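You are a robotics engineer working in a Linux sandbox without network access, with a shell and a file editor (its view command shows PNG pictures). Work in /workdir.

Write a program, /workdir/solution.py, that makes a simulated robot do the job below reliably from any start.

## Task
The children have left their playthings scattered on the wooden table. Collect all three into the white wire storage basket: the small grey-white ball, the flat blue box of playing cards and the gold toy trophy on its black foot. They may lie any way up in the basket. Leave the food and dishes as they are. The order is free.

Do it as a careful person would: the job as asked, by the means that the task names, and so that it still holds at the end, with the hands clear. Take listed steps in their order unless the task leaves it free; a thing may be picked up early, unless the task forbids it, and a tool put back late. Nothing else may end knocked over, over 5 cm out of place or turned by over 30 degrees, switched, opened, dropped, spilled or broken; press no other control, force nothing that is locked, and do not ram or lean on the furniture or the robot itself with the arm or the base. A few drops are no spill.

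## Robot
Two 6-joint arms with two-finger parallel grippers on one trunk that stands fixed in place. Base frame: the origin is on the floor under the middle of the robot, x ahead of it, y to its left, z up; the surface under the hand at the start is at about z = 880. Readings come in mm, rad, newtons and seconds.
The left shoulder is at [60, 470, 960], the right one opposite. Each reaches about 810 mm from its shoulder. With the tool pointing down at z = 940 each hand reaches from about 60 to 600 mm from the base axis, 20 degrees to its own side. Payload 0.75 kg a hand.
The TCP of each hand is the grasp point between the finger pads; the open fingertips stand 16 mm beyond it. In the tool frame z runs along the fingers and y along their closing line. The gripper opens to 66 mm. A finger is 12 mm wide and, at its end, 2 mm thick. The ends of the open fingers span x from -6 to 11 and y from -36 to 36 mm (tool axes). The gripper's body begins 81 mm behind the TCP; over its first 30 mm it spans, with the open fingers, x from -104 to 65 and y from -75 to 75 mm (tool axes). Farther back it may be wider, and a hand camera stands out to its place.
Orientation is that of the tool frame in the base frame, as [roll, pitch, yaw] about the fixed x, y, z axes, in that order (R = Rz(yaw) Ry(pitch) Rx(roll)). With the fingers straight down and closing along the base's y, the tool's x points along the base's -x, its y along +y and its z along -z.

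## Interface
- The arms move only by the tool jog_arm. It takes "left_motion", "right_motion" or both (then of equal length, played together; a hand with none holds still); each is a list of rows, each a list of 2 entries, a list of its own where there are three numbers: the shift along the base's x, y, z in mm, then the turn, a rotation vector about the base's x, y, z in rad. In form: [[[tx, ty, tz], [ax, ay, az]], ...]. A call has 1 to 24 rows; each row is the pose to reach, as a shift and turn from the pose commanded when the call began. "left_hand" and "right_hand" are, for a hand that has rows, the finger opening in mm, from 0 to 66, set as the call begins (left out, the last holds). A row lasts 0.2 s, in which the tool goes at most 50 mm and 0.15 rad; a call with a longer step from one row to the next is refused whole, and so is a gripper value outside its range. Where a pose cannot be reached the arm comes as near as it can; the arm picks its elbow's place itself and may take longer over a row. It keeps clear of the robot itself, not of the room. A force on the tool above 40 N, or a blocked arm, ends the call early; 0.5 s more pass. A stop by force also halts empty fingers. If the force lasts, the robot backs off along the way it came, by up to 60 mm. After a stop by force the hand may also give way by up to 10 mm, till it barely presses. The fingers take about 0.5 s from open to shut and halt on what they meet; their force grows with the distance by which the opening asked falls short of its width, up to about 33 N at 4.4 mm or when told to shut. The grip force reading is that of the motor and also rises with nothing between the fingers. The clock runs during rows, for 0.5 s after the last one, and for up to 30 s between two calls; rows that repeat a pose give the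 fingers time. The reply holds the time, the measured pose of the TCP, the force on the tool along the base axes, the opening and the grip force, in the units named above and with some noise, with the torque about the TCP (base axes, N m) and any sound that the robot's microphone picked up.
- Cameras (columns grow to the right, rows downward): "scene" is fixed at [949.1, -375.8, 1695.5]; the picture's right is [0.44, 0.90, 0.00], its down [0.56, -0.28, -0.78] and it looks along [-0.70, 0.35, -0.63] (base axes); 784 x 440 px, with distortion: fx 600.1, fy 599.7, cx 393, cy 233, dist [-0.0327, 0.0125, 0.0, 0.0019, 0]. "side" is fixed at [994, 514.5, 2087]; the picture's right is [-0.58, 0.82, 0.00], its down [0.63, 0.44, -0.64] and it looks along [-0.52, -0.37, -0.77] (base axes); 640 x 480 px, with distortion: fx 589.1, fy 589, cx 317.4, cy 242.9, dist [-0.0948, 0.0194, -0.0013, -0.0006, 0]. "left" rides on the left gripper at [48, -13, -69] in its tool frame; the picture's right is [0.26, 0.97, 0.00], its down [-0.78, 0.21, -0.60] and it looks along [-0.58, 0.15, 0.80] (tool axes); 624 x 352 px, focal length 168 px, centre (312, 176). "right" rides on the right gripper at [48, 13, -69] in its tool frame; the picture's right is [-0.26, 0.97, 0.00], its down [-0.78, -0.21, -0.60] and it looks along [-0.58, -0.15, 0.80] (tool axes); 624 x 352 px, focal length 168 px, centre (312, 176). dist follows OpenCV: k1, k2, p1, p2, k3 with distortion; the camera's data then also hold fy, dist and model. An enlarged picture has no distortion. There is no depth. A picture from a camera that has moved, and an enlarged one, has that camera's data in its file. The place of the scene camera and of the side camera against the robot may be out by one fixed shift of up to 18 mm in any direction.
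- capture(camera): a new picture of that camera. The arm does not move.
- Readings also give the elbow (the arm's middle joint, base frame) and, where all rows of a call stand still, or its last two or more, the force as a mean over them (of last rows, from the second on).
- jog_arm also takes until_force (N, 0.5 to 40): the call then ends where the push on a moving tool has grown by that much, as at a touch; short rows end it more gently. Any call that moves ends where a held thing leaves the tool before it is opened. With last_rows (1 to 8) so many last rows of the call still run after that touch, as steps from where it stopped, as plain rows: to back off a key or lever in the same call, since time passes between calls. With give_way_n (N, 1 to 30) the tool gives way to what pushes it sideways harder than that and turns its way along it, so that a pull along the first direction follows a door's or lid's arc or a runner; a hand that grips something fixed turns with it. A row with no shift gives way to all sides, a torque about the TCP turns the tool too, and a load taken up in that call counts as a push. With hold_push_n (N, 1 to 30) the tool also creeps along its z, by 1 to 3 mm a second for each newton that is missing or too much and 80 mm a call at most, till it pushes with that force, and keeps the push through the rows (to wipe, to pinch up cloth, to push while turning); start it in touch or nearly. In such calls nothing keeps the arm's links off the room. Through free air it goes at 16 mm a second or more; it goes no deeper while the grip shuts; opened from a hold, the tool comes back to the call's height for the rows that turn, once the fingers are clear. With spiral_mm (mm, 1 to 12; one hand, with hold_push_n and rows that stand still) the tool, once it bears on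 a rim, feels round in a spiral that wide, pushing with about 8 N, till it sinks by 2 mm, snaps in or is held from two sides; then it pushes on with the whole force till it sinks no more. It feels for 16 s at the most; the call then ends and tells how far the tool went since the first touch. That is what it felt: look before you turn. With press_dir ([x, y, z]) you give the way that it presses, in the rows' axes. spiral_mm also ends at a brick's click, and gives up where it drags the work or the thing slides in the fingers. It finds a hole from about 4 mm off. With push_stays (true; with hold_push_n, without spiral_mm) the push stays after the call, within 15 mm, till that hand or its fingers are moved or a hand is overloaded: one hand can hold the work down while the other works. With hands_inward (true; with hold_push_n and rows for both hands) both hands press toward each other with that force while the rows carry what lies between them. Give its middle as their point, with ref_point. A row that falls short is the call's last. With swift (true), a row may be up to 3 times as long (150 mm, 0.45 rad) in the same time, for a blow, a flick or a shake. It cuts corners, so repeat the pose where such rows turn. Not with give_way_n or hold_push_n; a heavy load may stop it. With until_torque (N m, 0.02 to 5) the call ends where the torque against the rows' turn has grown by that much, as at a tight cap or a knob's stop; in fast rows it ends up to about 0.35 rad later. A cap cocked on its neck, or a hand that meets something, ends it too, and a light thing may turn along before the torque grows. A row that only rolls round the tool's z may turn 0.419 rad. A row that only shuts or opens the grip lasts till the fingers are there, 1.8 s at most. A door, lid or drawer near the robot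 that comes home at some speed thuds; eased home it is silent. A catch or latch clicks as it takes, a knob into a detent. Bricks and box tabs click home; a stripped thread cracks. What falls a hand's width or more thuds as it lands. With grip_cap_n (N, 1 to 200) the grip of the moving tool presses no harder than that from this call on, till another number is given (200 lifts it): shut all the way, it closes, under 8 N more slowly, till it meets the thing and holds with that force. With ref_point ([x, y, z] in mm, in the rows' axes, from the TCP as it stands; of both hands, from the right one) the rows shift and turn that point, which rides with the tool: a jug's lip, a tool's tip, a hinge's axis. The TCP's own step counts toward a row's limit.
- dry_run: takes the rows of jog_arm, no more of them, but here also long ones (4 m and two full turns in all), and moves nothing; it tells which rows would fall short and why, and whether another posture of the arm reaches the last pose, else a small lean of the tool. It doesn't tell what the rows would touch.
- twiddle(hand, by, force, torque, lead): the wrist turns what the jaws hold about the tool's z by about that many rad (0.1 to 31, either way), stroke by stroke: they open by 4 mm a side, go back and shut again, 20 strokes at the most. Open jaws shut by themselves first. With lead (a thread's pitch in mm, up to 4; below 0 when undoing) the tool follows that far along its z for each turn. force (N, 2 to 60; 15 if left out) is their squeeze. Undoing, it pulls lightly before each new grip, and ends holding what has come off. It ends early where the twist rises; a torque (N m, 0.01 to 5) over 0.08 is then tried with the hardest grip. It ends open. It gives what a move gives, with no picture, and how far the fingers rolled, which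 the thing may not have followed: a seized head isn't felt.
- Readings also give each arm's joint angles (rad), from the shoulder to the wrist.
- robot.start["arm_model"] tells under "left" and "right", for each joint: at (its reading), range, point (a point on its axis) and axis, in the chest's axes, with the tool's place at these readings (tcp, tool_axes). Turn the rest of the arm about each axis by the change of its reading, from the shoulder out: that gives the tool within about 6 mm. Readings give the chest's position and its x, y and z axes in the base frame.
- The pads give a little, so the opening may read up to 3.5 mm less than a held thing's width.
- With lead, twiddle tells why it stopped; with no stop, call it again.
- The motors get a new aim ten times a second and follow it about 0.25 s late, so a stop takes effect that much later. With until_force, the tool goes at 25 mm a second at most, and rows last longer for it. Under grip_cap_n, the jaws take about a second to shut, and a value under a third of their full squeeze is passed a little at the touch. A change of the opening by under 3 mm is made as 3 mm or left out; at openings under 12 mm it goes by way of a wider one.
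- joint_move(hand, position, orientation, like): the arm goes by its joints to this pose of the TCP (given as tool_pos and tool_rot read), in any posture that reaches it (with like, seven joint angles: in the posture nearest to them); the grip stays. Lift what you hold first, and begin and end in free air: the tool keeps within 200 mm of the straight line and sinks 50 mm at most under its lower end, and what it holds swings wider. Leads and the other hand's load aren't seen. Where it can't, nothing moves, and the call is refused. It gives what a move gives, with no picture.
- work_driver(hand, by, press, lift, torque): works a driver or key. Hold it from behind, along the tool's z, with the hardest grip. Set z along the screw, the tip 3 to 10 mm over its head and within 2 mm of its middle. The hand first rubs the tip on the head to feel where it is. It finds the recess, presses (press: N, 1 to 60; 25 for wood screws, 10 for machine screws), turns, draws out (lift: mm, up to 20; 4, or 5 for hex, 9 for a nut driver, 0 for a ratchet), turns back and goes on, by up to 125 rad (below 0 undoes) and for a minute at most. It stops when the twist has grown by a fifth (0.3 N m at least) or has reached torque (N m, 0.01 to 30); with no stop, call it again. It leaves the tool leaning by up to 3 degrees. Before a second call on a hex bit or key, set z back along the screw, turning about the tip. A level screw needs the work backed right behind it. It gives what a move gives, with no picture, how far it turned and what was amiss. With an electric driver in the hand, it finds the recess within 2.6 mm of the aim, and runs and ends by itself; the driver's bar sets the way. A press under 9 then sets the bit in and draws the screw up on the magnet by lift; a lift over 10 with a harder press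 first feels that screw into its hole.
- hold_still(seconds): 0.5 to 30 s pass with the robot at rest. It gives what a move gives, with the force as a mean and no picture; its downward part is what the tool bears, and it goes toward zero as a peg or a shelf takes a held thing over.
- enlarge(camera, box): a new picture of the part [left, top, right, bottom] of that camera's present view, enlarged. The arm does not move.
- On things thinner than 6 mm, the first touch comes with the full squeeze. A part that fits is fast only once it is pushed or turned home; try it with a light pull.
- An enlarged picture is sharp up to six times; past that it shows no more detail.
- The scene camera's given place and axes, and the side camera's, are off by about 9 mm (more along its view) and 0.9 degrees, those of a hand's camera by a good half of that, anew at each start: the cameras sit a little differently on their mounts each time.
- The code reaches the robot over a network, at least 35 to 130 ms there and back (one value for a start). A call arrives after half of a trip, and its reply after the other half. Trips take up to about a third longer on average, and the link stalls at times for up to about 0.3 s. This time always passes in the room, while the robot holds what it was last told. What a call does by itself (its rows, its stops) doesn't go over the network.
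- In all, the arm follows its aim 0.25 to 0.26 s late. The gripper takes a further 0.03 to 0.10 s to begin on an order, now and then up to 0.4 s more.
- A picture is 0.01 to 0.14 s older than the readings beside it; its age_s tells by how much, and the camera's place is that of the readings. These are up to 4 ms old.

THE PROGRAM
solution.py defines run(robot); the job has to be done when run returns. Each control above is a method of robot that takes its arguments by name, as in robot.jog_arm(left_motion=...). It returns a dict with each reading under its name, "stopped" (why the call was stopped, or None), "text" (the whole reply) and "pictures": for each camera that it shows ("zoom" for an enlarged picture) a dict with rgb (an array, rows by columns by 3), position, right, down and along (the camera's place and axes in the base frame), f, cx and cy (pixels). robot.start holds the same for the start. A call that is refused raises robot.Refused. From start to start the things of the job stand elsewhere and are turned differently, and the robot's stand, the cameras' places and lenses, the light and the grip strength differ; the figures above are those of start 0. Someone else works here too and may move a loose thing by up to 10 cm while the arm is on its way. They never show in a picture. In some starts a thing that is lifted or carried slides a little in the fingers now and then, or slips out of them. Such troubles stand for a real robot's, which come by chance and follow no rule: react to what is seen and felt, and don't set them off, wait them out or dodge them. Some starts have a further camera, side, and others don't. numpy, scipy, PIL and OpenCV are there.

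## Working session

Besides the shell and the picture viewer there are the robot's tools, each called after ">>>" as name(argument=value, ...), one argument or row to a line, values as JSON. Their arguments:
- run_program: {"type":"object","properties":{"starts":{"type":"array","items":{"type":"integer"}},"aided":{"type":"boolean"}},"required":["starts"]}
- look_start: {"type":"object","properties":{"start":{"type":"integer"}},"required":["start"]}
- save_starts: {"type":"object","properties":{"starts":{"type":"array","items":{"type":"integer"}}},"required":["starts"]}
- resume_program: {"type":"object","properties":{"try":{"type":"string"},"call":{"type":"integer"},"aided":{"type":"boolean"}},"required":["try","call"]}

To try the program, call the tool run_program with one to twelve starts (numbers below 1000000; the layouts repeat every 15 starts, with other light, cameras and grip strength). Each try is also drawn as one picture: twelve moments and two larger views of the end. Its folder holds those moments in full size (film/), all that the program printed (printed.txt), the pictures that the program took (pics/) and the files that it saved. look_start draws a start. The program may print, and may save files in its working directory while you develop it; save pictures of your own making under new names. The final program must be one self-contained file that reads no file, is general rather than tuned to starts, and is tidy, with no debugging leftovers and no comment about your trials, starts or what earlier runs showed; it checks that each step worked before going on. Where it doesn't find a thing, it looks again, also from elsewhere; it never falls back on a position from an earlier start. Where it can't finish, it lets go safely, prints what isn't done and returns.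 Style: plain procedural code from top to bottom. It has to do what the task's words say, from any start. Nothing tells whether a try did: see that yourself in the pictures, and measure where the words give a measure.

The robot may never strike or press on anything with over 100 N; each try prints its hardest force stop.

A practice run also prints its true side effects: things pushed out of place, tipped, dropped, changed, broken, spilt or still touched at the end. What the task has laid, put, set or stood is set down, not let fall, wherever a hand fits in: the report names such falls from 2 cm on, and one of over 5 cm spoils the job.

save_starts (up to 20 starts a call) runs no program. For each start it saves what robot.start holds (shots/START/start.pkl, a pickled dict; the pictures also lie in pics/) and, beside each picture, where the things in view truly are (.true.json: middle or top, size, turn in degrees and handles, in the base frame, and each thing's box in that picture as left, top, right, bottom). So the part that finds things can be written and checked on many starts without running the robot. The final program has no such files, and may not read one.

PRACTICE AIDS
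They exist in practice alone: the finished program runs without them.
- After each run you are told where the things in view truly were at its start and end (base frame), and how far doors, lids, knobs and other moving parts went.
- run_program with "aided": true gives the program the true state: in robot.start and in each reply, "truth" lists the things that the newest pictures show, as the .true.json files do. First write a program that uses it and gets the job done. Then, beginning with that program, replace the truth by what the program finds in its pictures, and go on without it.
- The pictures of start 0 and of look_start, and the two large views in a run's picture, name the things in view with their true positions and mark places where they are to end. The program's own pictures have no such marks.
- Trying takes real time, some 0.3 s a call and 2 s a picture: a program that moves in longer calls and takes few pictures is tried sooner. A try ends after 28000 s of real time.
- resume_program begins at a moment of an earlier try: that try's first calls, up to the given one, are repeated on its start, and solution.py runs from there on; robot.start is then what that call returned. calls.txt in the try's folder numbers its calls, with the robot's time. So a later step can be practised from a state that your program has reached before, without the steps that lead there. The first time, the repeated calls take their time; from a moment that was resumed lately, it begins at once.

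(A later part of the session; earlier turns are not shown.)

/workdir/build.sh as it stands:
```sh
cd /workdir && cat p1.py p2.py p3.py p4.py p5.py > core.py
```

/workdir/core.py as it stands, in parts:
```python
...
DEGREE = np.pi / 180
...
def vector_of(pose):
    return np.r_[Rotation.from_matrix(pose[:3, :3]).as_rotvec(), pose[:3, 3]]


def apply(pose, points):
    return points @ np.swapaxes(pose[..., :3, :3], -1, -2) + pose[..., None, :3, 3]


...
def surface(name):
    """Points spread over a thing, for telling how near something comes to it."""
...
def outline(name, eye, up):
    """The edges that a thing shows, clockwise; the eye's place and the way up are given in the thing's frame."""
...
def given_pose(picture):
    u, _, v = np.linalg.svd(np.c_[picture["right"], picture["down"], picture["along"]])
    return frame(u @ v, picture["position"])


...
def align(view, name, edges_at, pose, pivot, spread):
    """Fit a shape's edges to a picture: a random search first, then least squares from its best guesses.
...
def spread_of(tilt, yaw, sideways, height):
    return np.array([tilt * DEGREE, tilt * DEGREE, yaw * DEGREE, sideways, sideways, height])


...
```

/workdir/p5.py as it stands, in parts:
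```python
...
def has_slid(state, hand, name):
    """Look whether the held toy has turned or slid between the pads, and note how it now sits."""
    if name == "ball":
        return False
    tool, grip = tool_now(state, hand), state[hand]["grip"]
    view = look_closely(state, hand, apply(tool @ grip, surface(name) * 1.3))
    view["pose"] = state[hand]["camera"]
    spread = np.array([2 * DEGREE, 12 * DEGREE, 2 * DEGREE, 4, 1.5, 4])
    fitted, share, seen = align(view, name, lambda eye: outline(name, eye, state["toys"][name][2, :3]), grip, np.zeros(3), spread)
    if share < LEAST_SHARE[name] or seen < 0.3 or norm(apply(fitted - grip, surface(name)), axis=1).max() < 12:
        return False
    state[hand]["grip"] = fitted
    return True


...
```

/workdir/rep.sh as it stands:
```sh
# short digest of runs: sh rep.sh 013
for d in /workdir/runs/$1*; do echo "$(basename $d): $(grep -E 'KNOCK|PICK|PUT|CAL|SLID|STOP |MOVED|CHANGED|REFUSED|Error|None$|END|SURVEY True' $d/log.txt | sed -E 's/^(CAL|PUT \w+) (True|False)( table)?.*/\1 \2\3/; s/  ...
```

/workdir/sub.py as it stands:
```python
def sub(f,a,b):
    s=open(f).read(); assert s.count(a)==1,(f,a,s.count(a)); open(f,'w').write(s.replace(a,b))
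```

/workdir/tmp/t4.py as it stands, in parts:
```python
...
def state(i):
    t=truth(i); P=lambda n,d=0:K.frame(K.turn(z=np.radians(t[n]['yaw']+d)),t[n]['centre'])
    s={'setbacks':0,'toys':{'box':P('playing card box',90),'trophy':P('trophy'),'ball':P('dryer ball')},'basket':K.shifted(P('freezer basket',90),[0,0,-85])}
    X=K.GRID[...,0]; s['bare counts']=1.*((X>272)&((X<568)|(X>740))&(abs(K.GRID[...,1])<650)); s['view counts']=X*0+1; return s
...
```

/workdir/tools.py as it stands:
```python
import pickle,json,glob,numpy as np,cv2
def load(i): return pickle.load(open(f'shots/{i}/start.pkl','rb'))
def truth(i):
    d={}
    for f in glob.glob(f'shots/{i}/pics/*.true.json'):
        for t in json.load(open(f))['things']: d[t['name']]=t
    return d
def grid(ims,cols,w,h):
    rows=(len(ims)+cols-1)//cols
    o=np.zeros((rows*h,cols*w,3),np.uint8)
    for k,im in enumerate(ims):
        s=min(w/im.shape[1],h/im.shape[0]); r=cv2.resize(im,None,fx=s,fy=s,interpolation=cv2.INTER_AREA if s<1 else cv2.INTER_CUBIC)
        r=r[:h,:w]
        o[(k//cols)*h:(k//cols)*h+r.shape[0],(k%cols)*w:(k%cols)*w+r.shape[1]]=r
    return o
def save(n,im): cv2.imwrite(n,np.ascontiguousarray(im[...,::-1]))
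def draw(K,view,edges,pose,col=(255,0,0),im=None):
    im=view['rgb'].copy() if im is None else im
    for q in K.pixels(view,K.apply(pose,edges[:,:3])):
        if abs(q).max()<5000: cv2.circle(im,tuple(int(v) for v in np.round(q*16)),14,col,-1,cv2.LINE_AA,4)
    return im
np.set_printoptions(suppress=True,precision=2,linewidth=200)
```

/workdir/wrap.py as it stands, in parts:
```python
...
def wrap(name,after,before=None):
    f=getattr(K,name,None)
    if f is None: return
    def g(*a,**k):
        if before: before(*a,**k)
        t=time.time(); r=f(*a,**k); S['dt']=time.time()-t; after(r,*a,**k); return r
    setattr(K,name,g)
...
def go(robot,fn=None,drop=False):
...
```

>>> run_program(
  starts=[120,331,338,332,333,334,335,336],
  aided=true,
)

```text
start 120: the program ran to its end; ended at 224 s after 144 calls; force stops 0; side effects: none; picture: runs/027_start120/film.png
truly, at the start (base frame, mm): dryer ball middle [342.0, -303.0, 911.0], turned 163.0 degrees; freezer basket middle [378.0, 46.0, 965.0], turned 6.0 degrees; playing card box middle [376.0, 403.0, 890.0], turned -6.0 degrees; trophy middle [481.0, 332.0, 955.0], turned -136.0 degrees; coffee cup middle [600.0, 390.0, 928.0], turned 90.0 degrees; kitchen scale tare button middle [604.0, -525.0, 899.0], slid to -0.0 (shut 0.0, open 2.0); table spoon middle [640.0, 480.0, 882.0], turned 95.0 degrees; red mug middle [598.0, 263.0, 926.0], turned -90.0 degrees
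truly, at the end (base frame, mm): dryer ball middle [387.0, -31.0, 917.0], turned -159.0 degrees; freezer basket middle [378.0, 46.0, 965.0], turned 6.0 degrees; playing card box middle [379.0, 66.0, 896.0], turned 22.0 degrees; trophy middle [365.0, 166.0, 961.0], turned 140.0 degrees; coffee cup middle [600.0, 390.0, 928.0], turned 90.0 degrees
truly, parts that move: kitchen scale tare button slides from 0 (shut) to 2 (open) mm: -0 at the start, -0 to -0 on the way, -0 at the end
All three toys are in the basket.

start 331: the program ran to its end; ended at 274 s after 184 calls; force stops 0; side effects: none; picture: runs/027_start331/film.png
truly, at the start (base frame, mm): dryer ball middle [443.0, -366.0, 911.0], turned 83.0 degrees; freezer basket middle [405.0, -100.0, 965.0], turned -180.0 degrees; playing card box middle [376.0, 210.0, 890.0], turned 61.0 degrees; trophy middle [382.0, 306.0, 955.0], turned -84.0 degrees; mixing bowl middle [630.0, -400.0, 918.0], turned 90.0 degrees; used plate middle [640.0, 460.0, 891.0], turned 90.0 degrees; table sponge middle [600.0, 650.0, 896.0]; table spoon middle [640.0, 330.0, 882.0], turned 95.0 degrees; coffee cup middle [600.0, 240.0, 928.0], turned 90.0 degrees; kitchen scale tare button middle [604.0, -675.0, 899.0], slid to -0.0 (shut 0.0, open 2.0)
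truly, at the end (base frame, mm): dryer ball middle [408.0, -183.0, 917.0], turned -113.0 degrees; freezer basket middle [405.0, -100.0, 965.0], turned -180.0 degrees; playing card box middle [408.0, -79.0, 896.0], turned 0.0 degrees; trophy middle [406.0, 8.0, 961.0], turned 23.0 degrees; coffee cup middle [600.0, 240.0, 928.0], turned 90.0 degrees
truly, parts that move: kitchen scale tare button slides from 0 (shut) to 2 (open) mm: -0 at the start, -0 to -0 on the way, -0 at the end
All three toys are in the basket.

start 338: the program ran to its end; ended at 289 s after 181 calls; force stops 0; side effects: none; picture: runs/027_start338/film.png
truly, at the start (base frame, mm): dryer ball middle [494.0, -290.0, 911.0], turned -107.0 degrees; freezer basket middle [377.0, 16.0, 965.0], turned 9.0 degrees; playing card box middle [482.0, 338.0, 890.0], turned -177.0 degrees; trophy middle [510.0, 434.0, 955.0], turned 3.0 degrees; coffee cup middle [600.0, 340.0, 928.0], turned 90.0 degrees; kitchen scale tare button middle [604.0, -575.0, 899.0], slid to -0.0 (shut 0.0, open 2.0); table spoon middle [640.0, 430.0, 882.0], turned 95.0 degrees; used plate middle [640.0, 560.0, 891.0], turned 90.0 degrees; mixing bowl middle [630.0, -300.0, 918.0], turned 90.0 degrees
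truly, at the end (base frame, mm): dryer ball middle [394.0, -54.0, 918.0], turned -47.0 degrees; freezer basket middle [377.0, 16.0, 965.0], turned 9.0 degrees; playing card box middle [377.0, 36.0, 896.0], turned -171.0 degrees; trophy middle [361.0, 135.0, 961.0], turned -91.0 degrees; coffee cup middle [600.0, 340.0, 928.0], turned 90.0 degrees
truly, parts that move: kitchen scale tare button slides from 0 (shut) to 2 (open) mm: -0 at the start, -0 to -0 on the way, -0 at the end
All three toys are in the basket.

start 332: the program ran to its end; ended at 274 s after 191 calls; force stops 0; side effects: none; picture: runs/027_start332/film.png
truly, at the start (base frame, mm): dryer ball middle [358.0, -269.0, 911.0], turned 68.0 degrees; freezer basket middle [405.0, 50.0, 965.0], turned -180.0 degrees; playing card box middle [362.0, 332.0, 890.0], turned -64.0 degrees; trophy middle [428.0, 481.0, 955.0], turned 152.0 degrees; kitchen scale tare button middle [604.0, -525.0, 899.0], slid to -0.0 (shut 0.0, open 2.0)
truly, at the end (base frame, mm): dryer ball middle [406.0, -20.0, 917.0], turned 128.0 degrees; freezer basket middle [405.0, 50.0, 965.0], turned -180.0 degrees; playing card box middle [404.0, 81.0, 896.0], turned 0.0 degrees; trophy middle [385.0, 181.0, 961.0], turned 107.0 degrees; coffee cup middle [600.0, 390.0, 928.0], turned 90.0 degrees
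truly, parts that move: kitchen scale tare button slides from 0 (shut) to 2 (open) mm: -0 at the start, -0 to -0 on the way, -0 at the end; spray bottle trigger turns from 0 (shut) to 20 (open) degrees: -0 at the start, -0 to -0 on the way, -0 at the end
All three toys are in the basket.

start 333: the program ran to its end; ended at 207 s after 144 calls; force stops 0; side effects: none; picture: runs/027_start333/film.png
truly, at the start (base frame, mm): dryer ball middle [385.0, -481.0, 911.0], turned -27.0 degrees; freezer basket middle [374.0, -84.0, 965.0], turned -168.0 degrees; playing card box middle [314.0, 364.0, 890.0], turned 23.0 degrees; trophy middle [428.0, 340.0, 955.0], turned 45.0 degrees; coffee cup middle [600.0, 290.0, 928.0], turned 90.0 degrees; kitchen scale tare button middle [604.0, -625.0, 899.0], slid to -0.0 (shut 0.0, open 2.0); mixing bowl middle [630.0, -350.0, 918.0], turned 90.0 degrees; table spoon middle [640.0, 380.0, 882.0], turned 95.0 degrees; used plate middle [640.0, 510.0, 891.0], turned 90.0 degrees
truly, at the end (base frame, mm): dryer ball middle [392.0, -172.0, 917.0], turned 60.0 degrees; freezer basket middle [374.0, -84.0, 965.0], turned -168.0 degrees; playing card box middle [370.0, -73.0, 896.0], turned 12.0 degrees; trophy middle [355.0, 13.0, 961.0], turned -1.0 degrees; coffee cup middle [600.0, 290.0, 928.0], turned 90.0 degrees
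truly, parts that move: kitchen scale tare button slides from 0 (shut) to 2 (open) mm: -0 at the start, -0 to -0 on the way, -0 at the end
All three toys are in the basket.

start 334: the program ran to its end; ended at 196 s after 140 calls; force stops 0; side effects: none; picture: runs/027_start334/film.png
truly, at the start (base frame, mm): dryer ball middle [345.0, -416.0, 911.0], turned -79.0 degrees; freezer basket middle [369.0, -41.0, 965.0], turned 9.0 degrees; playing card box middle [322.0, 262.0, 890.0], turned -108.0 degrees; trophy middle [452.0, 333.0, 955.0], turned -44.0 degrees; coffee cup middle [600.0, 340.0, 928.0], turned 90.0 degrees; kitchen scale tare button middle [604.0, -575.0, 899.0], slid to -0.0 (shut 0.0, open 2.0); table spoon middle [640.0, 430.0, 882.0], turned 95.0 degrees; used plate middle [640.0, 560.0, 891.0], turned 90.0 degrees; mixing bowl middle [630.0, -300.0, 918.0], turned 90.0 degrees
truly, at the end (base frame, mm): dryer ball middle [386.0, -128.0, 917.0], turned 6.0 degrees; freezer basket middle [369.0, -41.0, 965.0], turned 9.0 degrees; playing card box middle [369.0, -32.0, 896.0], turned -171.0 degrees; trophy middle [353.0, 59.0, 961.0], turned -94.0 degrees; coffee cup middle [600.0, 340.0, 928.0], turned 90.0 degrees
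truly, parts that move: kitchen scale tare button slides from 0 (shut) to 2 (open) mm: -0 at the start, -0 to -0 on the way, -0 at the end
All three toys are in the basket.

start 335: the program ran to its end; ended at 220 s after 147 calls; force stops 0; side effects: none; picture: runs/027_start335/film.png
truly, at the start (base frame, mm): dryer ball middle [451.0, -387.0, 911.0], turned 73.0 degrees; freezer basket middle [405.0, -50.0, 965.0], turned -180.0 degrees; playing card box middle [336.0, 374.0, 890.0], turned -141.0 degrees; trophy middle [366.0, 266.0, 955.0], turned 175.0 degrees; coffee cup middle [600.0, 290.0, 928.0], turned 90.0 degrees; mixing bowl middle [630.0, -350.0, 918.0], turned 90.0 degrees; table spoon middle [640.0, 380.0, 882.0], turned 95.0 degrees; used plate middle [640.0, 510.0, 891.0], turned 90.0 degrees
truly, at the end (base frame, mm): dryer ball middle [403.0, -137.0, 917.0], turned 97.0 degrees; freezer basket middle [405.0, -50.0, 965.0], turned -180.0 degrees; playing card box middle [406.0, -39.0, 896.0], turned -180.0 degrees; trophy middle [385.0, 79.0, 961.0], turned 115.0 degrees; coffee cup middle [600.0, 290.0, 928.0], turned 90.0 degrees
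truly, parts that move: kitchen scale tare button slides from 0 (shut) to 2 (open) mm: -0 at the start, -0 to -0 on the way, -0 at the end
All three toys are in the basket.

start 336: the program ran to its end; ended at 217 s after 141 calls; force stops 0; side effects: none; picture: runs/027_start336/film.png
truly, at the start (base frame, mm): dryer ball middle [350.0, -370.0, 911.0], turned -108.0 degrees; freezer basket middle [455.0, -50.0, 965.0], turned -180.0 degrees; playing card box middle [353.0, 322.0, 890.0], turned -180.0 degrees; trophy middle [428.0, 216.0, 955.0], turned 97.0 degrees
truly, at the end (base frame, mm): dryer ball middle [454.0, -132.0, 917.0], turned -44.0 degrees; freezer basket middle [454.0, -50.0, 965.0], turned -180.0 degrees; playing card box middle [478.0, -38.0, 896.0], turned -169.0 degrees; trophy middle [435.0, 54.0, 916.0], turned -96.0 degrees
truly, parts that move: kitchen scale tare button slides from 0 (shut) to 2 (open) mm: -0 at the start, -0 to -0 on the way, -0 at the end
All three toys are in the basket.
```

```bash
cd /workdir && sh rep.sh 027; grep -n -A40 'PICK trophy' runs/027_start336/log.txt | cut -c1-220 | head -70
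```

```text
027_start120: CAL;PICK ball;PUT ball;PICK box;PUT box;PICK trophy;PUT trophy;END maxF 32; All three toys are in the basket.
027_start331: CAL;PICK ball;PUT ball;PICK trophy;PUT trophy table;PICK box;PUT box;PICK trophy;PUT trophy;END maxF 32; All three toys are in the basket.
027_start332: CAL;PICK ball;PUT ball;PICK box;PUT box;CONFIRM trophy None;SURVEY;CONFIRM trophy None;SURVEY;PICK trophy;PUT trophy;END maxF 31; All three toys are in the basket.
027_start333: CAL;PICK ball;PUT ball;PICK box;SLID box (363,-11,1084 y103 t-4 u10) [true [356, -7, 1086] y13 t5];PUT box;PICK trophy;PUT trophy;END maxF 30; All three toys are in the basket.
027_start334: CAL;PICK ball;PUT ball;PICK box;PUT box;PICK trophy;PUT trophy;END maxF 31; All three toys are in the basket.
027_start335: CAL;MOVED 31 dryer ball [451, -387, 911] [459, -320, 911];PICK ball False;PICK ball;PUT ball;PICK box;PUT box;PICK trophy;SLID trophy (372,266,1142 y-0 t4 u10) [true [367, 265, 1144] y175 t0];PUT trophy;END maxF 28; All three toys are in the basket.
027_start336: CAL;PICK ball;PUT ball;PICK box;PUT box;PICK trophy;SLID trophy (418,265,1136 y-2 t5 u0.95) [true [425, 241, 1127] y97 t1];PUT trophy;END maxF 33; All three toys are in the basket.
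027_start338: CAL;MOVED 31 dryer ball [494, -290, 911] [516, -232, 911];PICK ball False;PICK ball;PUT ball;MOVED 82 playing card box [482, 338, 890] [410, 336, 890];MOVED 83 playing card box [410, 336, 890] [372, 335, 890];SLIDE box [true [370, 335, 890] y-176 t0];PICK box;PUT box;PICK trophy;SLID trophy (369,134,1150 y-94 t-19 u0.94) [true [365, 138, 1150] y-92 t20];PUT trophy;END maxF 36; All three toys are in the basket.
87:PICK trophy True
88-  #108 l mv (425,232,1031 y105 t-30 u-0.87) e[ 0.9  2.3 -8.9] F[ 1. -2. -5.] w57.1  [true [426, 230, 957] y98.0 t1]
89-  #109 l mv (421,249,1196 y105 t-30 u-0.87) e[ 2.4 -2.4 -4.4] F[-16.   6. -17.] w57.1  [true [425, 241, 1127] y97.0 t1]
90-  #110 fit trophy q0.79 seen0.70 d[  0.4 -19.    0.3 -21.   -0.7  -6.4] (-44,-1,38 y112 t-10 u-0.67) [true [425, 241, 1127] y97.0 t1]
91-SLID trophy (418,265,1136 y-2 t5 u0.95) [true [425, 241, 1127] y97.0 t1]
92-  #114 l mv (416,55,1207 y-180 t-59 u-0.52) e[-0.6 -4.  -8.6] F[ 10. -23.   8.] w57.0  [true [455, 44, 1149] y167.0 t39]
93-  #115 fit trophy q0.74 seen0.74 d[ 0.1 -0.8  0.1 -2.5 -0.1  0.5] (-47,-1,38 y113 t-10 u-0.66) [true [455, 44, 1149] y167.0 t39]
94- search ball 2.91 (460,-136,911 y-0 t-0 u1.00) [true [454, -132, 917] y-45.0 t0]
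95- search box 2.30 (464,-28,890 y108 t-0 u1.00) [true [476, -31, 896] y-165.0 t0]
96-  #120 l mv (434,54,1059 y-180 t-51 u-0.62) e[-4.5  0.7 -6.6] F[ 1. -4.  4.] w57.0  [true [462, 49, 999] y169.0 t32]
97-  #121 fit trophy q0.68 seen0.73 d[ 0.3 -0.7  0.3 -2.4 -0.3  0.8] (-47,-1,39 y113 t-10 u-0.66) [true [462, 49, 999] y169.0 t32]
98- search ball 2.62 (460,-140,911 y-0 t-0 u1.00) [true [454, -132, 917] y-45.0 t0]
99- search box 2.28 (460,-24,890 y108 t-0 u1.00) [true [476, -31, 896] y-165.0 t0]
100-  #126 l mv (432,55,1042 y180 t-49 u-0.66) e[-4.  -0.6 -4.6] F[ 0. -3.  4.] w57.0  [true [460, 48, 982] y169.0 t30]
101-  #127 l mv (435,55,1031 y-180 t-49 u-0.66) e[-4.3 -1.1 -3.5] F[-0. -2.  4.] w57.0  [true [462, 47, 973] y170.0 t30]
102-  #128 l mv (438,54,1020 y-179 t-49 u-0.66) e[-4.5 -1.6 -0.4] F[ 0. -4.  7.] w57.0  [true [465, 46, 965] y170.0 t30]
103-  #129 l fingers 66 -> 66.0 grip 0.1
104-  #130 l mv (434,53,1042 y-180 t-47 u-0.68) e[-2.   0.   5.1] F[-0.  1. -9.] w66.0  [true [435, 54, 916] y-96.0 t90]
105-  #131 l mv (428,54,1108 y-180 t-54 u-0.58) e[-1.5 -0.6 -1.2] F[  1.   2. -10.] w66.0  [true [435, 54, 916] y-96.0 t90]
106-  #132 fit trophy q0.49 seen1.00 d[  3.7   2.7  -0.    7.  -10.4   4.9] (439,41,966 y75 t-2 u1.00) [true [435, 54, 916] y-96.0 t90]
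107-  #133 fit trophy q0.45 seen1.00 d[ 8.3  0.7 -0.  -0.5  5.6  1. ] (431,57,962 y75 t-7 u0.99) [true [435, 54, 916] y-96.0 t90]
108-  #134 fit trophy q0.47 seen1.00 d[ 2.5 -3.8  0.  -2.3  5.8  3.7] (429,57,965 y75 t-3 u1.00) [true [435, 54, 916] y-96.0 t90]
109-  #135 l mv (416,55,1207 y-180 t-59 u-0.52) e[ 0.4 -0.7  1.5] F[ -8.  24. -16.] w66.0  [true [435, 54, 916] y-96.0 t90]
110-PUT trophy True baske (432,51,961 y75 t1 u1.00) [true [435, 54, 916] y-96.0 t90]
111-SURVEY False
112- search ball 3.46 (464,-120,911 y-0 t-0 u1.00) [true [454, -132, 917] y-44.0 t0]
113- search box 2.73 (476,-36,890 y132 t-0 u1.00) [true [478, -38, 896] y-169.0 t0]
114- search trophy 1.31 (416,52,910 y180 t90 u0.00) [true [435, 54, 916] y-96.0 t90]
115-END maxF 33
```

```bash
cd /workdir && cat > tmp/show.py <<'E'
import sys,pickle; sys.path.insert(0,'/workdir')
import numpy as np, cv2, core as K
from tools import draw,grid,save
L=pickle.load(open(sys.argv[1]+'/log.pkl','rb'))
ims=[]
for i,e in enumerate(L):
    if e[0]=='fit' and e[1]==sys.argv[2] and np.allclose(e[4],0):
        _,name,view,pose,pivot,spread,r,TR=e
        for P in (pose,r[0]):
            eye=K.apply(np.linalg.inv(P),view['pose'][None,:3,3])[0]
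            im=draw(K,view,K.outline(name,eye,np.array([0,0,1.])),P); cv2.putText(im,f'{i} {r[1]:.2f}',(5,25),0,.8,(0,255,0),2); ims.append(im)
save('/workdir/tmp/show.png',grid(ims[:6],2,624,352))
E
python3 tmp/show.py runs/027_start336 trophy; sed -n 75,87p runs/027_start336/log.txt | cut -c1-200
```

```text
SURVEY False
 search ball 3.17 (448,-136,911 y-0 t-0 u1.00) [true [454, -132, 917] y-45.0 t0]
 search box 2.71 (464,-28,890 y108 t-0 u1.00) [true [476, -31, 896] y-165.0 t0]
 search trophy 1.81 (420,220,955 y-0 t-0 u1.00) [true [428, 216, 955] y97.0 t0]
  #98 fit trophy q0.94 seen1.00 d[-0.2 -0.6 -0.   8.  -0.5  1.2] (428,219,956 y-0 t-1 u1.00) [true [428, 216, 955] y97.0 t0]
CONFIRM trophy left
 plan_grasp left trophy [] cost 6 (428,219,1013 y105 t-30 u-0.87) 1 2.2s
  #100 fit trophy q0.94 seen1.00 d[-0.4  0.6 -0.  -1.2 -0.1  0. ] (427,219,956 y0 t-0 u1.00) [true [428, 216, 955] y97.0 t0]
  #101 l mv (424,232,1068 y105 t-30 u-0.86) e[-0.2 -1.1 -2. ] F[ 2. -1.  7.] w66.0  
  #102 fit trophy q1.00 seen1.00 d[ 0.1  0.  -0.   0.4 -1.2 -0.4] (427,218,956 y0 t0 u1.00) [true [428, 216, 955] y97.0 t0]
  #106 l mv (428,219,1013 y105 t-30 u-0.86) e[-0.1  2.2 -6.9] F[ 3. -0.  7.] w66.0  
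  #107 l fingers 0 -> 55.9 grip 32.5
PICK trophy True
```

View /workdir/tmp/show.png

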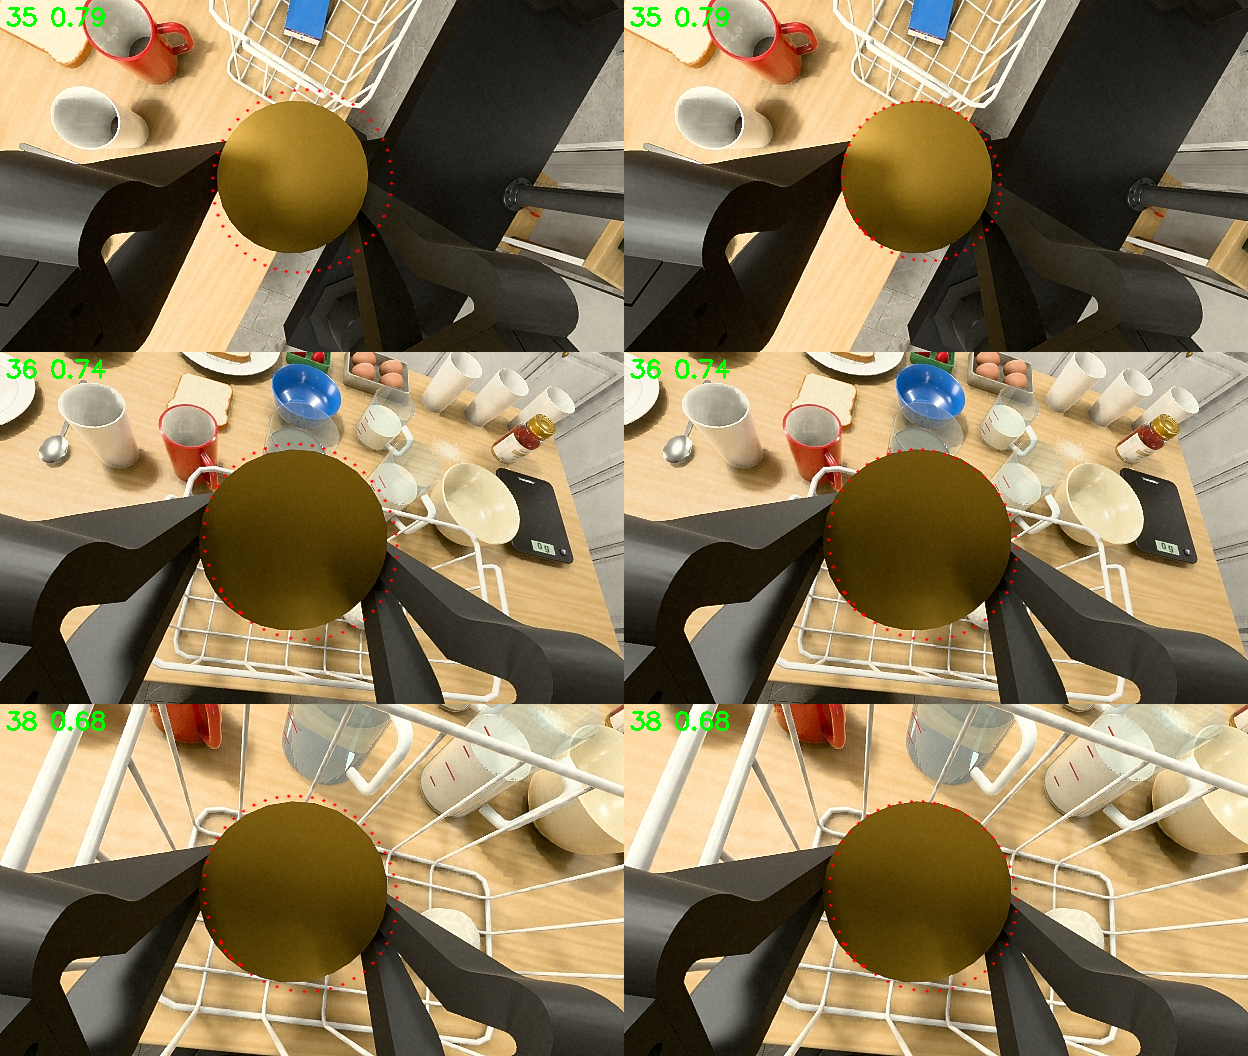

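```bash
cd /workdir && cat > tmp/inhand.py <<'E'
import sys,pickle,glob; sys.path.insert(0,'/workdir')
import numpy as np, core as K
np.set_printoptions(suppress=True,precision=0,linewidth=200)
D=K.DEGREE
SP={'old':np.array([2*D,12*D,2*D,4,1.5,4]),'slide':np.array([2*D,3*D,2*D,9,1.5,9]),'both':np.array([2*D,12*D,2*D,8,1.5,8])}
for f in sorted(glob.glob('runs/02[2-9]*/log.pkl')):
    L=pickle.load(open(f,'rb'))
    for i,e in enumerate(L):
        if e[0]=='fit' and e[1]==sys.argv[1] and np.allclose(e[4],0):
            _,name,view,pose,pivot,spread,r,TR=e
            t=TR.get({'trophy':'trophy','box':'playing card box'}[name]) or {}
            toolR=(K.given_pose(view)@np.linalg.inv(view['pose']))[:3,:3]
            big=np.linalg.norm(K.apply(r[0]-pose,K.surface(name)),axis=1).max()
            if r[1]>0.9 and big<6: continue
            out=[]
            for k,s in SP.items():
                P,q,seen=K.align(view,name,lambda eye:K.outline(name,eye,np.array([0,0,1.])),pose,np.zeros(3),s)
                d=K.vector_of(P@np.linalg.inv(pose)); d[:3]/=D
                out.append(f'{k} q{q:.2f} s{seen:.1f} r{d[1]:.0f} x{d[3]:.0f} z{d[5]:.0f} tilt{np.degrees(np.arccos((toolR@P[:3,2])[2])):.0f}')
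            print(f[5:17],i,' | '.join(out),'| before',round(np.degrees(np.arccos((toolR@pose[:3,2])[2]))),'true',t.get('tilt'))
E
python3 tmp/inhand.py trophy
```

```text
022_start100 35 old q0.87 s0.6 r-0 x-1 z2 tilt5 | slide q0.88 s0.6 r-0 x-1 z2 tilt5 | both q0.87 s0.6 r-0 x-1 z2 tilt5 | before 5 true 0
022_start100 41 old q0.97 s0.7 r-3 x-0 z1 tilt5 | slide q1.00 s0.7 r-0 x-0 z1 tilt2 | both q0.97 s0.7 r-3 x-0 z1 tilt5 | before 2 true 0
022_start100 26 old q0.95 s0.8 r-1 x4 z11 tilt1 | slide q0.95 s0.8 r-0 x4 z12 tilt1 | both q0.95 s0.8 r-0 x4 z12 tilt1 | before 1 true 0
022_start100 50 old q0.89 s0.7 r0 x-1 z2 tilt2 | slide q0.89 s0.7 r0 x-1 z2 tilt2 | both q0.89 s0.7 r0 x-1 z2 tilt2 | before 2 true 0
022_start100 53 old q0.79 s0.7 r-0 x0 z0 tilt4 | slide q0.79 s0.7 r-0 x0 z0 tilt4 | both q0.78 s0.7 r-0 x0 z0 tilt4 | before 4 true 3
023_start100 39 old q1.00 s0.2 r-23 x2 z2 tilt114 | slide q0.71 s0.2 r2 x4 z21 tilt89 | both q1.00 s0.2 r-23 x2 z2 tilt114 | before 91 true 114
023_start100 40 old q1.00 s0.2 r-24 x3 z2 tilt122 | slide q0.74 s0.2 r2 x-10 z-4 tilt96 | both q1.00 s0.2 r8 x-6 z-10 tilt90 | before 98 true 125
023_start100 42 old q1.00 s0.2 r-24 x2 z2 tilt115 | slide q0.81 s0.2 r2 x3 z-2 tilt89 | both q1.00 s0.2 r-24 x2 z2 tilt114 | before 91 true 117
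023_start100 39 old q0.96 s0.3 r-7 x-1 z0 tilt84 | slide q0.88 s0.4 r-6 x-1 z1 tilt85 | both q0.96 s0.3 r-7 x-1 z0 tilt84 | before 91 true 83
023_start100 40 old q0.74 s0.3 r1 x0 z1 tilt70 | slide q0.78 s0.3 r1 x0 z0 tilt71 | both q0.67 s0.3 r1 x4 z1 tilt70 | before 70 true 70
023_start111 48 old q0.81 s0.2 r5 x1 z-1 tilt84 | slide q0.49 s0.4 r2 x-18 z10 tilt86 | both q0.53 s0.4 r3 x-19 z10 tilt86 | before 88 true 91
023_start111 49 old q0.71 s0.2 r3 x1 z-1 tilt118 | slide q0.45 s0.6 r3 x-27 z14 tilt119 | both q0.93 s0.2 r7 x-1 z-2 tilt115 | before 122 true 123
023_start111 51 old q0.75 s0.2 r3 x-0 z0 tilt102 | slide q0.47 s0.5 r-0 x-26 z17 tilt106 | both q0.74 s0.2 r8 x4 z13 tilt97 | before 105 true 107
023_start120 50 old q0.86 s0.7 r0 x-2 z3 tilt11 | slide q0.87 s0.7 r0 x-3 z3 tilt11 | both q0.87 s0.7 r0 x-3 z3 tilt11 | before 11 true 10
023_start120 52 old q0.85 s0.7 r0 x-2 z3 tilt4 | slide q0.88 s0.7 r0 x-3 z3 tilt4 | both q0.86 s0.7 r0 x-3 z3 tilt4 | before 4 true 2
025_start100 22 old q0.88 s0.6 r-0 x-1 z2 tilt2 | slide q0.88 s0.6 r-0 x-1 z2 tilt2 | both q0.88 s0.6 r-0 x-1 z2 tilt2 | before 1 true 0
026_start101 21 old q0.85 s0.7 r-0 x-1 z2 tilt2 | slide q0.85 s0.7 r-0 x-1 z2 tilt2 | both q0.84 s0.7 r-0 x-1 z2 tilt2 | before 1 true 0
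026_start101 22 old q0.86 s0.7 r0 x-1 z2 tilt2 | slide q0.88 s0.7 r0 x-1 z2 tilt2 | both q0.86 s0.7 r0 x-1 z2 tilt2 | before 2 true 0
027_start332 52 old q0.85 s0.7 r0 x-0 z1 tilt5 | slide q0.82 s0.7 r0 x-0 z1 tilt5 | both q0.84 s0.7 r0 x-0 z1 tilt5 | before 5 true 5
027_start333 38 old q0.83 s0.7 r-2 x1 z-0 tilt19 | slide q0.83 s0.7 r-2 x1 z-0 tilt19 | both q0.84 s0.7 r-2 x1 z-0 tilt19 | before 18 true 21
027_start334 35 old q0.87 s0.7 r3 x-8 z5 tilt2 | slide q0.78 s0.8 r4 x-8 z5 tilt2 | both q0.80 s0.8 r4 x-8 z5 tilt2 | before 2 true 0
027_start335 41 old q0.83 s0.8 r5 x-9 z4 tilt3 | slide q0.97 s0.7 r0 x0 z0 tilt2 | both q0.97 s0.7 r0 x0 z0 tilt2 | before 2 true 0
027_start335 42 old q0.75 s0.8 r3 x-4 z2 tilt19 | slide q0.93 s0.7 r-5 x9 z-3 tilt26 | both q0.93 s0.7 r-5 x9 z-3 tilt26 | before 22 true 25
027_start335 44 old q0.67 s0.7 r-5 x9 z-3 tilt11 | slide q0.68 s0.7 r-5 x9 z-3 tilt11 | both q0.69 s0.7 r-5 x9 z-3 tilt11 | before 6 true 10
027_start336 35 old q0.79 s0.7 r-19 x-8 z4 tilt19 | slide q1.00 s0.7 r0 x-7 z13 tilt0 | both q1.00 s0.7 r-0 x-7 z12 tilt0 | before 1 true 1
027_start336 36 old q0.74 s0.7 r-1 x-2 z1 tilt9 | slide q0.66 s0.8 r-1 x-2 z3 tilt10 | both q0.59 s0.8 r-18 x1 z-4 tilt8 | before 10 true 39
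027_start336 38 old q0.68 s0.7 r-1 x-2 z1 tilt2 | slide q0.76 s0.8 r-1 x-2 z3 tilt3 | both q0.78 s0.8 r-1 x-2 z3 tilt3 | before 3 true 32
027_start338 46 old q0.95 s0.7 r10 x-1 z0 tilt17 | slide q0.77 s0.6 r1 x-4 z2 tilt9 | both q1.00 s0.7 r10 x-1 z0 tilt18 | before 8 true 20
```

```bash
cd /workdir && python3 - <<'E'
from sub import sub
sub('p5.py','''    spread = np.array([2 * DEGREE, 12 * DEGREE, 2 * DEGREE, 4, 1.5, 4])
    fitted, share, seen = align(view, name, lambda eye: outline(name, eye, state["toys"][name][2, :3]), grip, np.zeros(3), spread)
''','''    up = state["toys"][name][2, :3]
    spreads = np.array([[2, 3, 2, 9, 1.5, 9], [2, 12, 2, 4, 1.5, 4]]) * spread_of(1, 1, 1, 1)
    fits = [align(view, name, lambda eye: outline(name, eye, up), grip, np.zeros(3), spread) for spread in spreads]
    fitted, share, seen = max(fits, key=lambda fit: fit[1])
''')
E
sh build.sh; python3 tmp/inhand.py box
```

```text
022_start100 26 old q0.97 s0.8 r-2 x2 z4 tilt14 | slide q0.97 s0.8 r-2 x2 z4 tilt14 | both q0.97 s0.8 r-2 x2 z4 tilt14 | before 12 true 11
022_start100 28 old q0.98 s0.8 r-2 x2 z5 tilt7 | slide q1.00 s0.8 r-2 x2 z5 tilt7 | both q0.97 s0.8 r-2 x2 z5 tilt7 | before 5 true 4
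022_start100 37 old q1.00 s0.7 r-1 x3 z4 tilt22 | slide q1.00 s0.7 r-1 x3 z5 tilt22 | both q1.00 s0.7 r-1 x3 z5 tilt22 | before 21 true 21
022_start100 39 old q0.93 s0.7 r-1 x3 z5 tilt6 | slide q0.93 s0.7 r-1 x3 z5 tilt6 | both q0.93 s0.7 r-1 x3 z5 tilt6 | before 5 true 5
023_start100 29 old q0.85 s0.7 r-1 x2 z6 tilt3 | slide q0.93 s0.7 r-1 x2 z7 tilt3 | both q0.93 s0.7 r-1 x2 z7 tilt3 | before 2 true 0
023_start100 30 old q1.00 s0.7 r-1 x2 z6 tilt22 | slide q1.00 s0.7 r-1 x2 z7 tilt22 | both q1.00 s0.7 r-1 x2 z7 tilt22 | before 21 true 21
023_start100 32 old q0.93 s0.7 r-1 x2 z7 tilt6 | slide q0.91 s0.7 r-1 x2 z7 tilt6 | both q0.91 s0.7 r-1 x2 z7 tilt6 | before 5 true 5
027_start120 26 old q0.93 s0.8 r-2 x2 z7 tilt12 | slide q0.95 s0.8 r-2 x2 z8 tilt12 | both q0.97 s0.8 r-2 x2 z8 tilt12 | before 10 true 12
027_start120 28 old q1.00 s0.8 r-2 x2 z7 tilt4 | slide q1.00 s0.8 r-2 x2 z8 tilt4 | both q1.00 s0.8 r-2 x2 z8 tilt4 | before 3 true 4
027_start333 26 old q1.00 s0.8 r5 x5 z11 tilt7 | slide q0.98 s0.8 r5 x4 z11 tilt7 | both q1.00 s0.8 r5 x4 z11 tilt7 | before 2 true 5
```

```bash
cd /workdir && n=0; m=0; for d in shots/*/; do if ls $d/pics/*side*.png >/dev/null 2>&1; then n=$((n+1)); else m=$((m+1)); echo -n "$d "; fi; done; echo; echo with $n without $m; for d in runs/02*; do ls $d/pics | grep -q side || echo no side $d; done
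cat > solution.py <<'E'
import sys; sys.path.insert(0,'/workdir')
import wrap
def run(robot): wrap.go(robot,drop=True)
E
cp solution.py tmp/sol_drop.py
```

```text
with 60 without 0
no side runs/024_start120
```

>>> run_program(
  starts=[337,339,340,341,342,343,344,346],
  aided=true,
)

```text
start 337: the program ran to its end; ended at 226 s after 135 calls; force stops 0; side effects: none; picture: runs/028_start337/film.png
truly, at the start (base frame, mm): dryer ball middle [358.0, -390.0, 911.0], turned 92.0 degrees; freezer basket middle [405.0, -50.0, 965.0], turned -180.0 degrees; playing card box middle [316.0, 242.0, 890.0], turned -62.0 degrees; trophy middle [440.0, 255.0, 955.0], turned 8.0 degrees; coffee cup middle [600.0, 290.0, 928.0], turned 90.0 degrees; kitchen scale tare button middle [604.0, -625.0, 899.0], slid to -0.0 (shut 0.0, open 2.0); table spoon middle [640.0, 380.0, 882.0], turned 95.0 degrees; mixing bowl middle [630.0, -350.0, 918.0], turned 90.0 degrees; used plate middle [640.0, 510.0, 891.0], turned 90.0 degrees
truly, at the end (base frame, mm): dryer ball middle [408.0, -112.0, 917.0], turned 153.0 degrees; freezer basket middle [405.0, -50.0, 965.0], turned 180.0 degrees; playing card box middle [413.0, -8.0, 896.0], turned 15.0 degrees; trophy middle [385.0, 96.0, 961.0], turned -80.0 degrees; coffee cup middle [600.0, 290.0, 928.0], turned 90.0 degrees
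truly, parts that move: kitchen scale tare button slides from 0 (shut) to 2 (open) mm: -0 at the start, -0 to -0 on the way, -0 at the end
All three toys are in the basket.

start 339: the program ran to its end; ended at 211 s after 137 calls; force stops 0; side effects: none; picture: runs/028_start339/film.png
truly, at the start (base frame, mm): dryer ball middle [484.0, -246.0, 911.0], turned 131.0 degrees; freezer basket middle [364.0, 67.0, 965.0], turned -171.0 degrees; playing card box middle [354.0, 395.0, 890.0], turned -56.0 degrees; trophy middle [487.0, 458.0, 955.0], turned 116.0 degrees; coffee cup middle [600.0, 390.0, 928.0], turned 90.0 degrees; kitchen scale tare button middle [604.0, -525.0, 899.0], slid to -0.0 (shut 0.0, open 2.0); table spoon middle [640.0, 480.0, 882.0], turned 95.0 degrees; red mug middle [598.0, 263.0, 926.0], turned -90.0 degrees
truly, at the end (base frame, mm): dryer ball middle [375.0, -11.0, 917.0], turned -142.0 degrees; freezer basket middle [364.0, 67.0, 965.0], turned -171.0 degrees; playing card box middle [357.0, 83.0, 896.0], turned -172.0 degrees; trophy middle [344.0, 195.0, 961.0], turned 65.0 degrees; coffee cup middle [600.0, 390.0, 928.0], turned 90.0 degrees
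truly, parts that move: kitchen scale tare button slides from 0 (shut) to 2 (open) mm: -0 at the start, -0 to -0 on the way, -0 at the end
All three toys are in the basket.

start 340: the program ran to its end; ended at 207 s after 131 calls; force stops 0; side effects: none; picture: runs/028_start340/film.png
truly, at the start (base frame, mm): dryer ball middle [339.0, -446.0, 911.0], turned 5.0 degrees; freezer basket middle [374.0, -62.0, 965.0], turned -1.0 degrees; playing card box middle [317.0, 359.0, 890.0], turned 13.0 degrees; trophy middle [492.0, 271.0, 955.0], turned 74.0 degrees; coffee cup middle [600.0, 290.0, 928.0], turned 90.0 degrees; mixing bowl middle [630.0, -350.0, 918.0], turned 90.0 degrees; kitchen scale tare button middle [604.0, -625.0, 899.0], slid to -0.0 (shut 0.0, open 2.0); table spoon middle [640.0, 380.0, 882.0], turned 95.0 degrees; used plate middle [640.0, 510.0, 891.0], turned 90.0 degrees
truly, at the end (base frame, mm): dryer ball middle [373.0, -150.0, 917.0], turned 79.0 degrees; freezer basket middle [374.0, -62.0, 965.0], turned -1.0 degrees; playing card box middle [373.0, -52.0, 896.0], turned -1.0 degrees; trophy middle [378.0, 43.0, 961.0], turned -15.0 degrees; coffee cup middle [600.0, 290.0, 928.0], turned 90.0 degrees
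truly, parts that move: kitchen scale tare button slides from 0 (shut) to 2 (open) mm: -0 at the start, -0 to -0 on the way, -0 at the end
All three toys are in the basket.

start 341: the program ran to its end; ended at 219 s after 147 calls; force stops 1, the hardest at 40 N; side effects: none; picture: runs/028_start341/film.png
truly, at the start (base frame, mm): dryer ball middle [327.0, -314.0, 911.0], turned -107.0 degrees; freezer basket middle [405.0, 0.0, 965.0], turned -180.0 degrees; playing card box middle [363.0, 377.0, 890.0], turned -106.0 degrees; trophy middle [469.0, 366.0, 955.0], turned 60.0 degrees; coffee cup middle [600.0, 340.0, 928.0], turned 90.0 degrees; table spoon middle [640.0, 430.0, 882.0], turned 95.0 degrees; used plate middle [640.0, 560.0, 891.0], turned 90.0 degrees; mixing bowl middle [630.0, -300.0, 918.0], turned 90.0 degrees
truly, at the end (base frame, mm): dryer ball middle [409.0, -88.0, 917.0], turned -61.0 degrees; freezer basket middle [405.0, 0.0, 965.0], turned 180.0 degrees; playing card box middle [402.0, 9.0, 896.0], turned 179.0 degrees; trophy middle [424.0, 91.0, 961.0], turned 31.0 degrees; coffee cup middle [600.0, 340.0, 928.0], turned 90.0 degrees
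truly, parts that move: kitchen scale tare button slides from 0 (shut) to 2 (open) mm: -0 at the start, -0 to -0 on the way, -0 at the end
All three toys are in the basket.

start 342: the program ran to its end; ended at 198 s after 127 calls; force stops 0; side effects: none; picture: runs/028_start342/film.png
truly, at the start (base frame, mm): dryer ball middle [436.0, -297.0, 911.0], turned -100.0 degrees; freezer basket middle [455.0, 0.0, 965.0], turned -180.0 degrees; playing card box middle [388.0, 433.0, 890.0], turned 17.0 degrees; trophy middle [380.0, 317.0, 955.0], turned -172.0 degrees; coffee cup middle [650.0, 340.0, 928.0], turned 90.0 degrees
truly, at the end (base frame, mm): dryer ball middle [457.0, -70.0, 917.0], turned -56.0 degrees; freezer basket middle [455.0, 0.0, 965.0], turned 180.0 degrees; playing card box middle [457.0, 32.0, 896.0], turned 0.0 degrees; trophy middle [435.0, 123.0, 961.0], turned 144.0 degrees
truly, parts that move: kitchen scale tare button slides from 0 (shut) to 2 (open) mm: -0 at the start, -0 to -0 on the way, -0 at the end
All three toys are in the basket.

start 343: the program ran to its end; ended at 203 s after 130 calls; force stops 0; side effects: none; picture: runs/028_start343/film.png
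truly, at the start (base frame, mm): dryer ball middle [438.0, -217.0, 911.0], turned 42.0 degrees; freezer basket middle [405.0, 50.0, 965.0], turned -180.0 degrees; playing card box middle [367.0, 473.0, 890.0], turned 121.0 degrees; trophy middle [495.0, 314.0, 955.0], turned -172.0 degrees; coffee cup middle [600.0, 390.0, 928.0], turned 90.0 degrees; kitchen scale tare button middle [604.0, -525.0, 899.0], slid to -0.0 (shut 0.0, open 2.0); table spoon middle [640.0, 480.0, 882.0], turned 95.0 degrees; red mug middle [598.0, 263.0, 926.0], turned -90.0 degrees
truly, at the end (base frame, mm): dryer ball middle [405.0, -18.0, 917.0], turned 109.0 degrees; freezer basket middle [405.0, 50.0, 965.0], turned -180.0 degrees; playing card box middle [403.0, 81.0, 896.0], turned -1.0 degrees; trophy middle [407.0, 170.0, 961.0], turned 140.0 degrees; coffee cup middle [600.0, 390.0, 928.0], turned 90.0 degrees
truly, parts that move: kitchen scale tare button slides from 0 (shut) to 2 (open) mm: -0 at the start, -0 to -0 on the way, -0 at the end
All three toys are in the basket.

start 344: the program ran to its end; ended at 211 s after 129 calls; force stops 0; side effects: none; picture: runs/028_start344/film.png
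truly, at the start (base frame, mm): dryer ball middle [421.0, -368.0, 911.0], turned -109.0 degrees; freezer basket middle [370.0, 67.0, 965.0], turned 170.0 degrees; playing card box middle [346.0, 368.0, 890.0], turned 104.0 degrees; trophy middle [486.0, 478.0, 955.0], turned 91.0 degrees; coffee cup middle [600.0, 390.0, 928.0], turned 90.0 degrees; kitchen scale tare button middle [604.0, -525.0, 899.0], slid to -0.0 (shut 0.0, open 2.0); table spoon middle [640.0, 480.0, 882.0], turned 95.0 degrees; red mug middle [598.0, 263.0, 926.0], turned -90.0 degrees
truly, at the end (base frame, mm): dryer ball middle [364.0, 6.0, 917.0], turned -58.0 degrees; freezer basket middle [370.0, 67.0, 965.0], turned 170.0 degrees; playing card box middle [377.0, 99.0, 896.0], turned 171.0 degrees; trophy middle [390.0, 185.0, 961.0], turned 127.0 degrees
truly, parts that move: kitchen scale tare button slides from 0 (shut) to 2 (open) mm: -0 at the start, -0 to -0 on the way, -0 at the end
All three toys are in the basket.

start 346: the program ran to its end; ended at 344 s after 213 calls; force stops 0; side effects: none; picture: runs/028_start346/film.png
truly, at the start (base frame, mm): dryer ball middle [443.0, -366.0, 911.0], turned 83.0 degrees; freezer basket middle [405.0, -100.0, 965.0], turned -180.0 degrees; playing card box middle [376.0, 210.0, 890.0], turned 61.0 degrees; trophy middle [382.0, 306.0, 955.0], turned -84.0 degrees; mixing bowl middle [630.0, -400.0, 918.0], turned 90.0 degrees; used plate middle [640.0, 460.0, 891.0], turned 90.0 degrees; table sponge middle [600.0, 650.0, 896.0]; table spoon middle [640.0, 330.0, 882.0], turned 95.0 degrees; coffee cup middle [600.0, 240.0, 928.0], turned 90.0 degrees
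truly, at the end (base frame, mm): dryer ball middle [408.0, -185.0, 917.0], turned -113.0 degrees; freezer basket middle [405.0, -100.0, 965.0], turned 180.0 degrees; playing card box middle [411.0, -81.0, 896.0], turned 0.0 degrees; trophy middle [404.0, 14.0, 961.0], turned 24.0 degrees
All three toys are in the basket.
```

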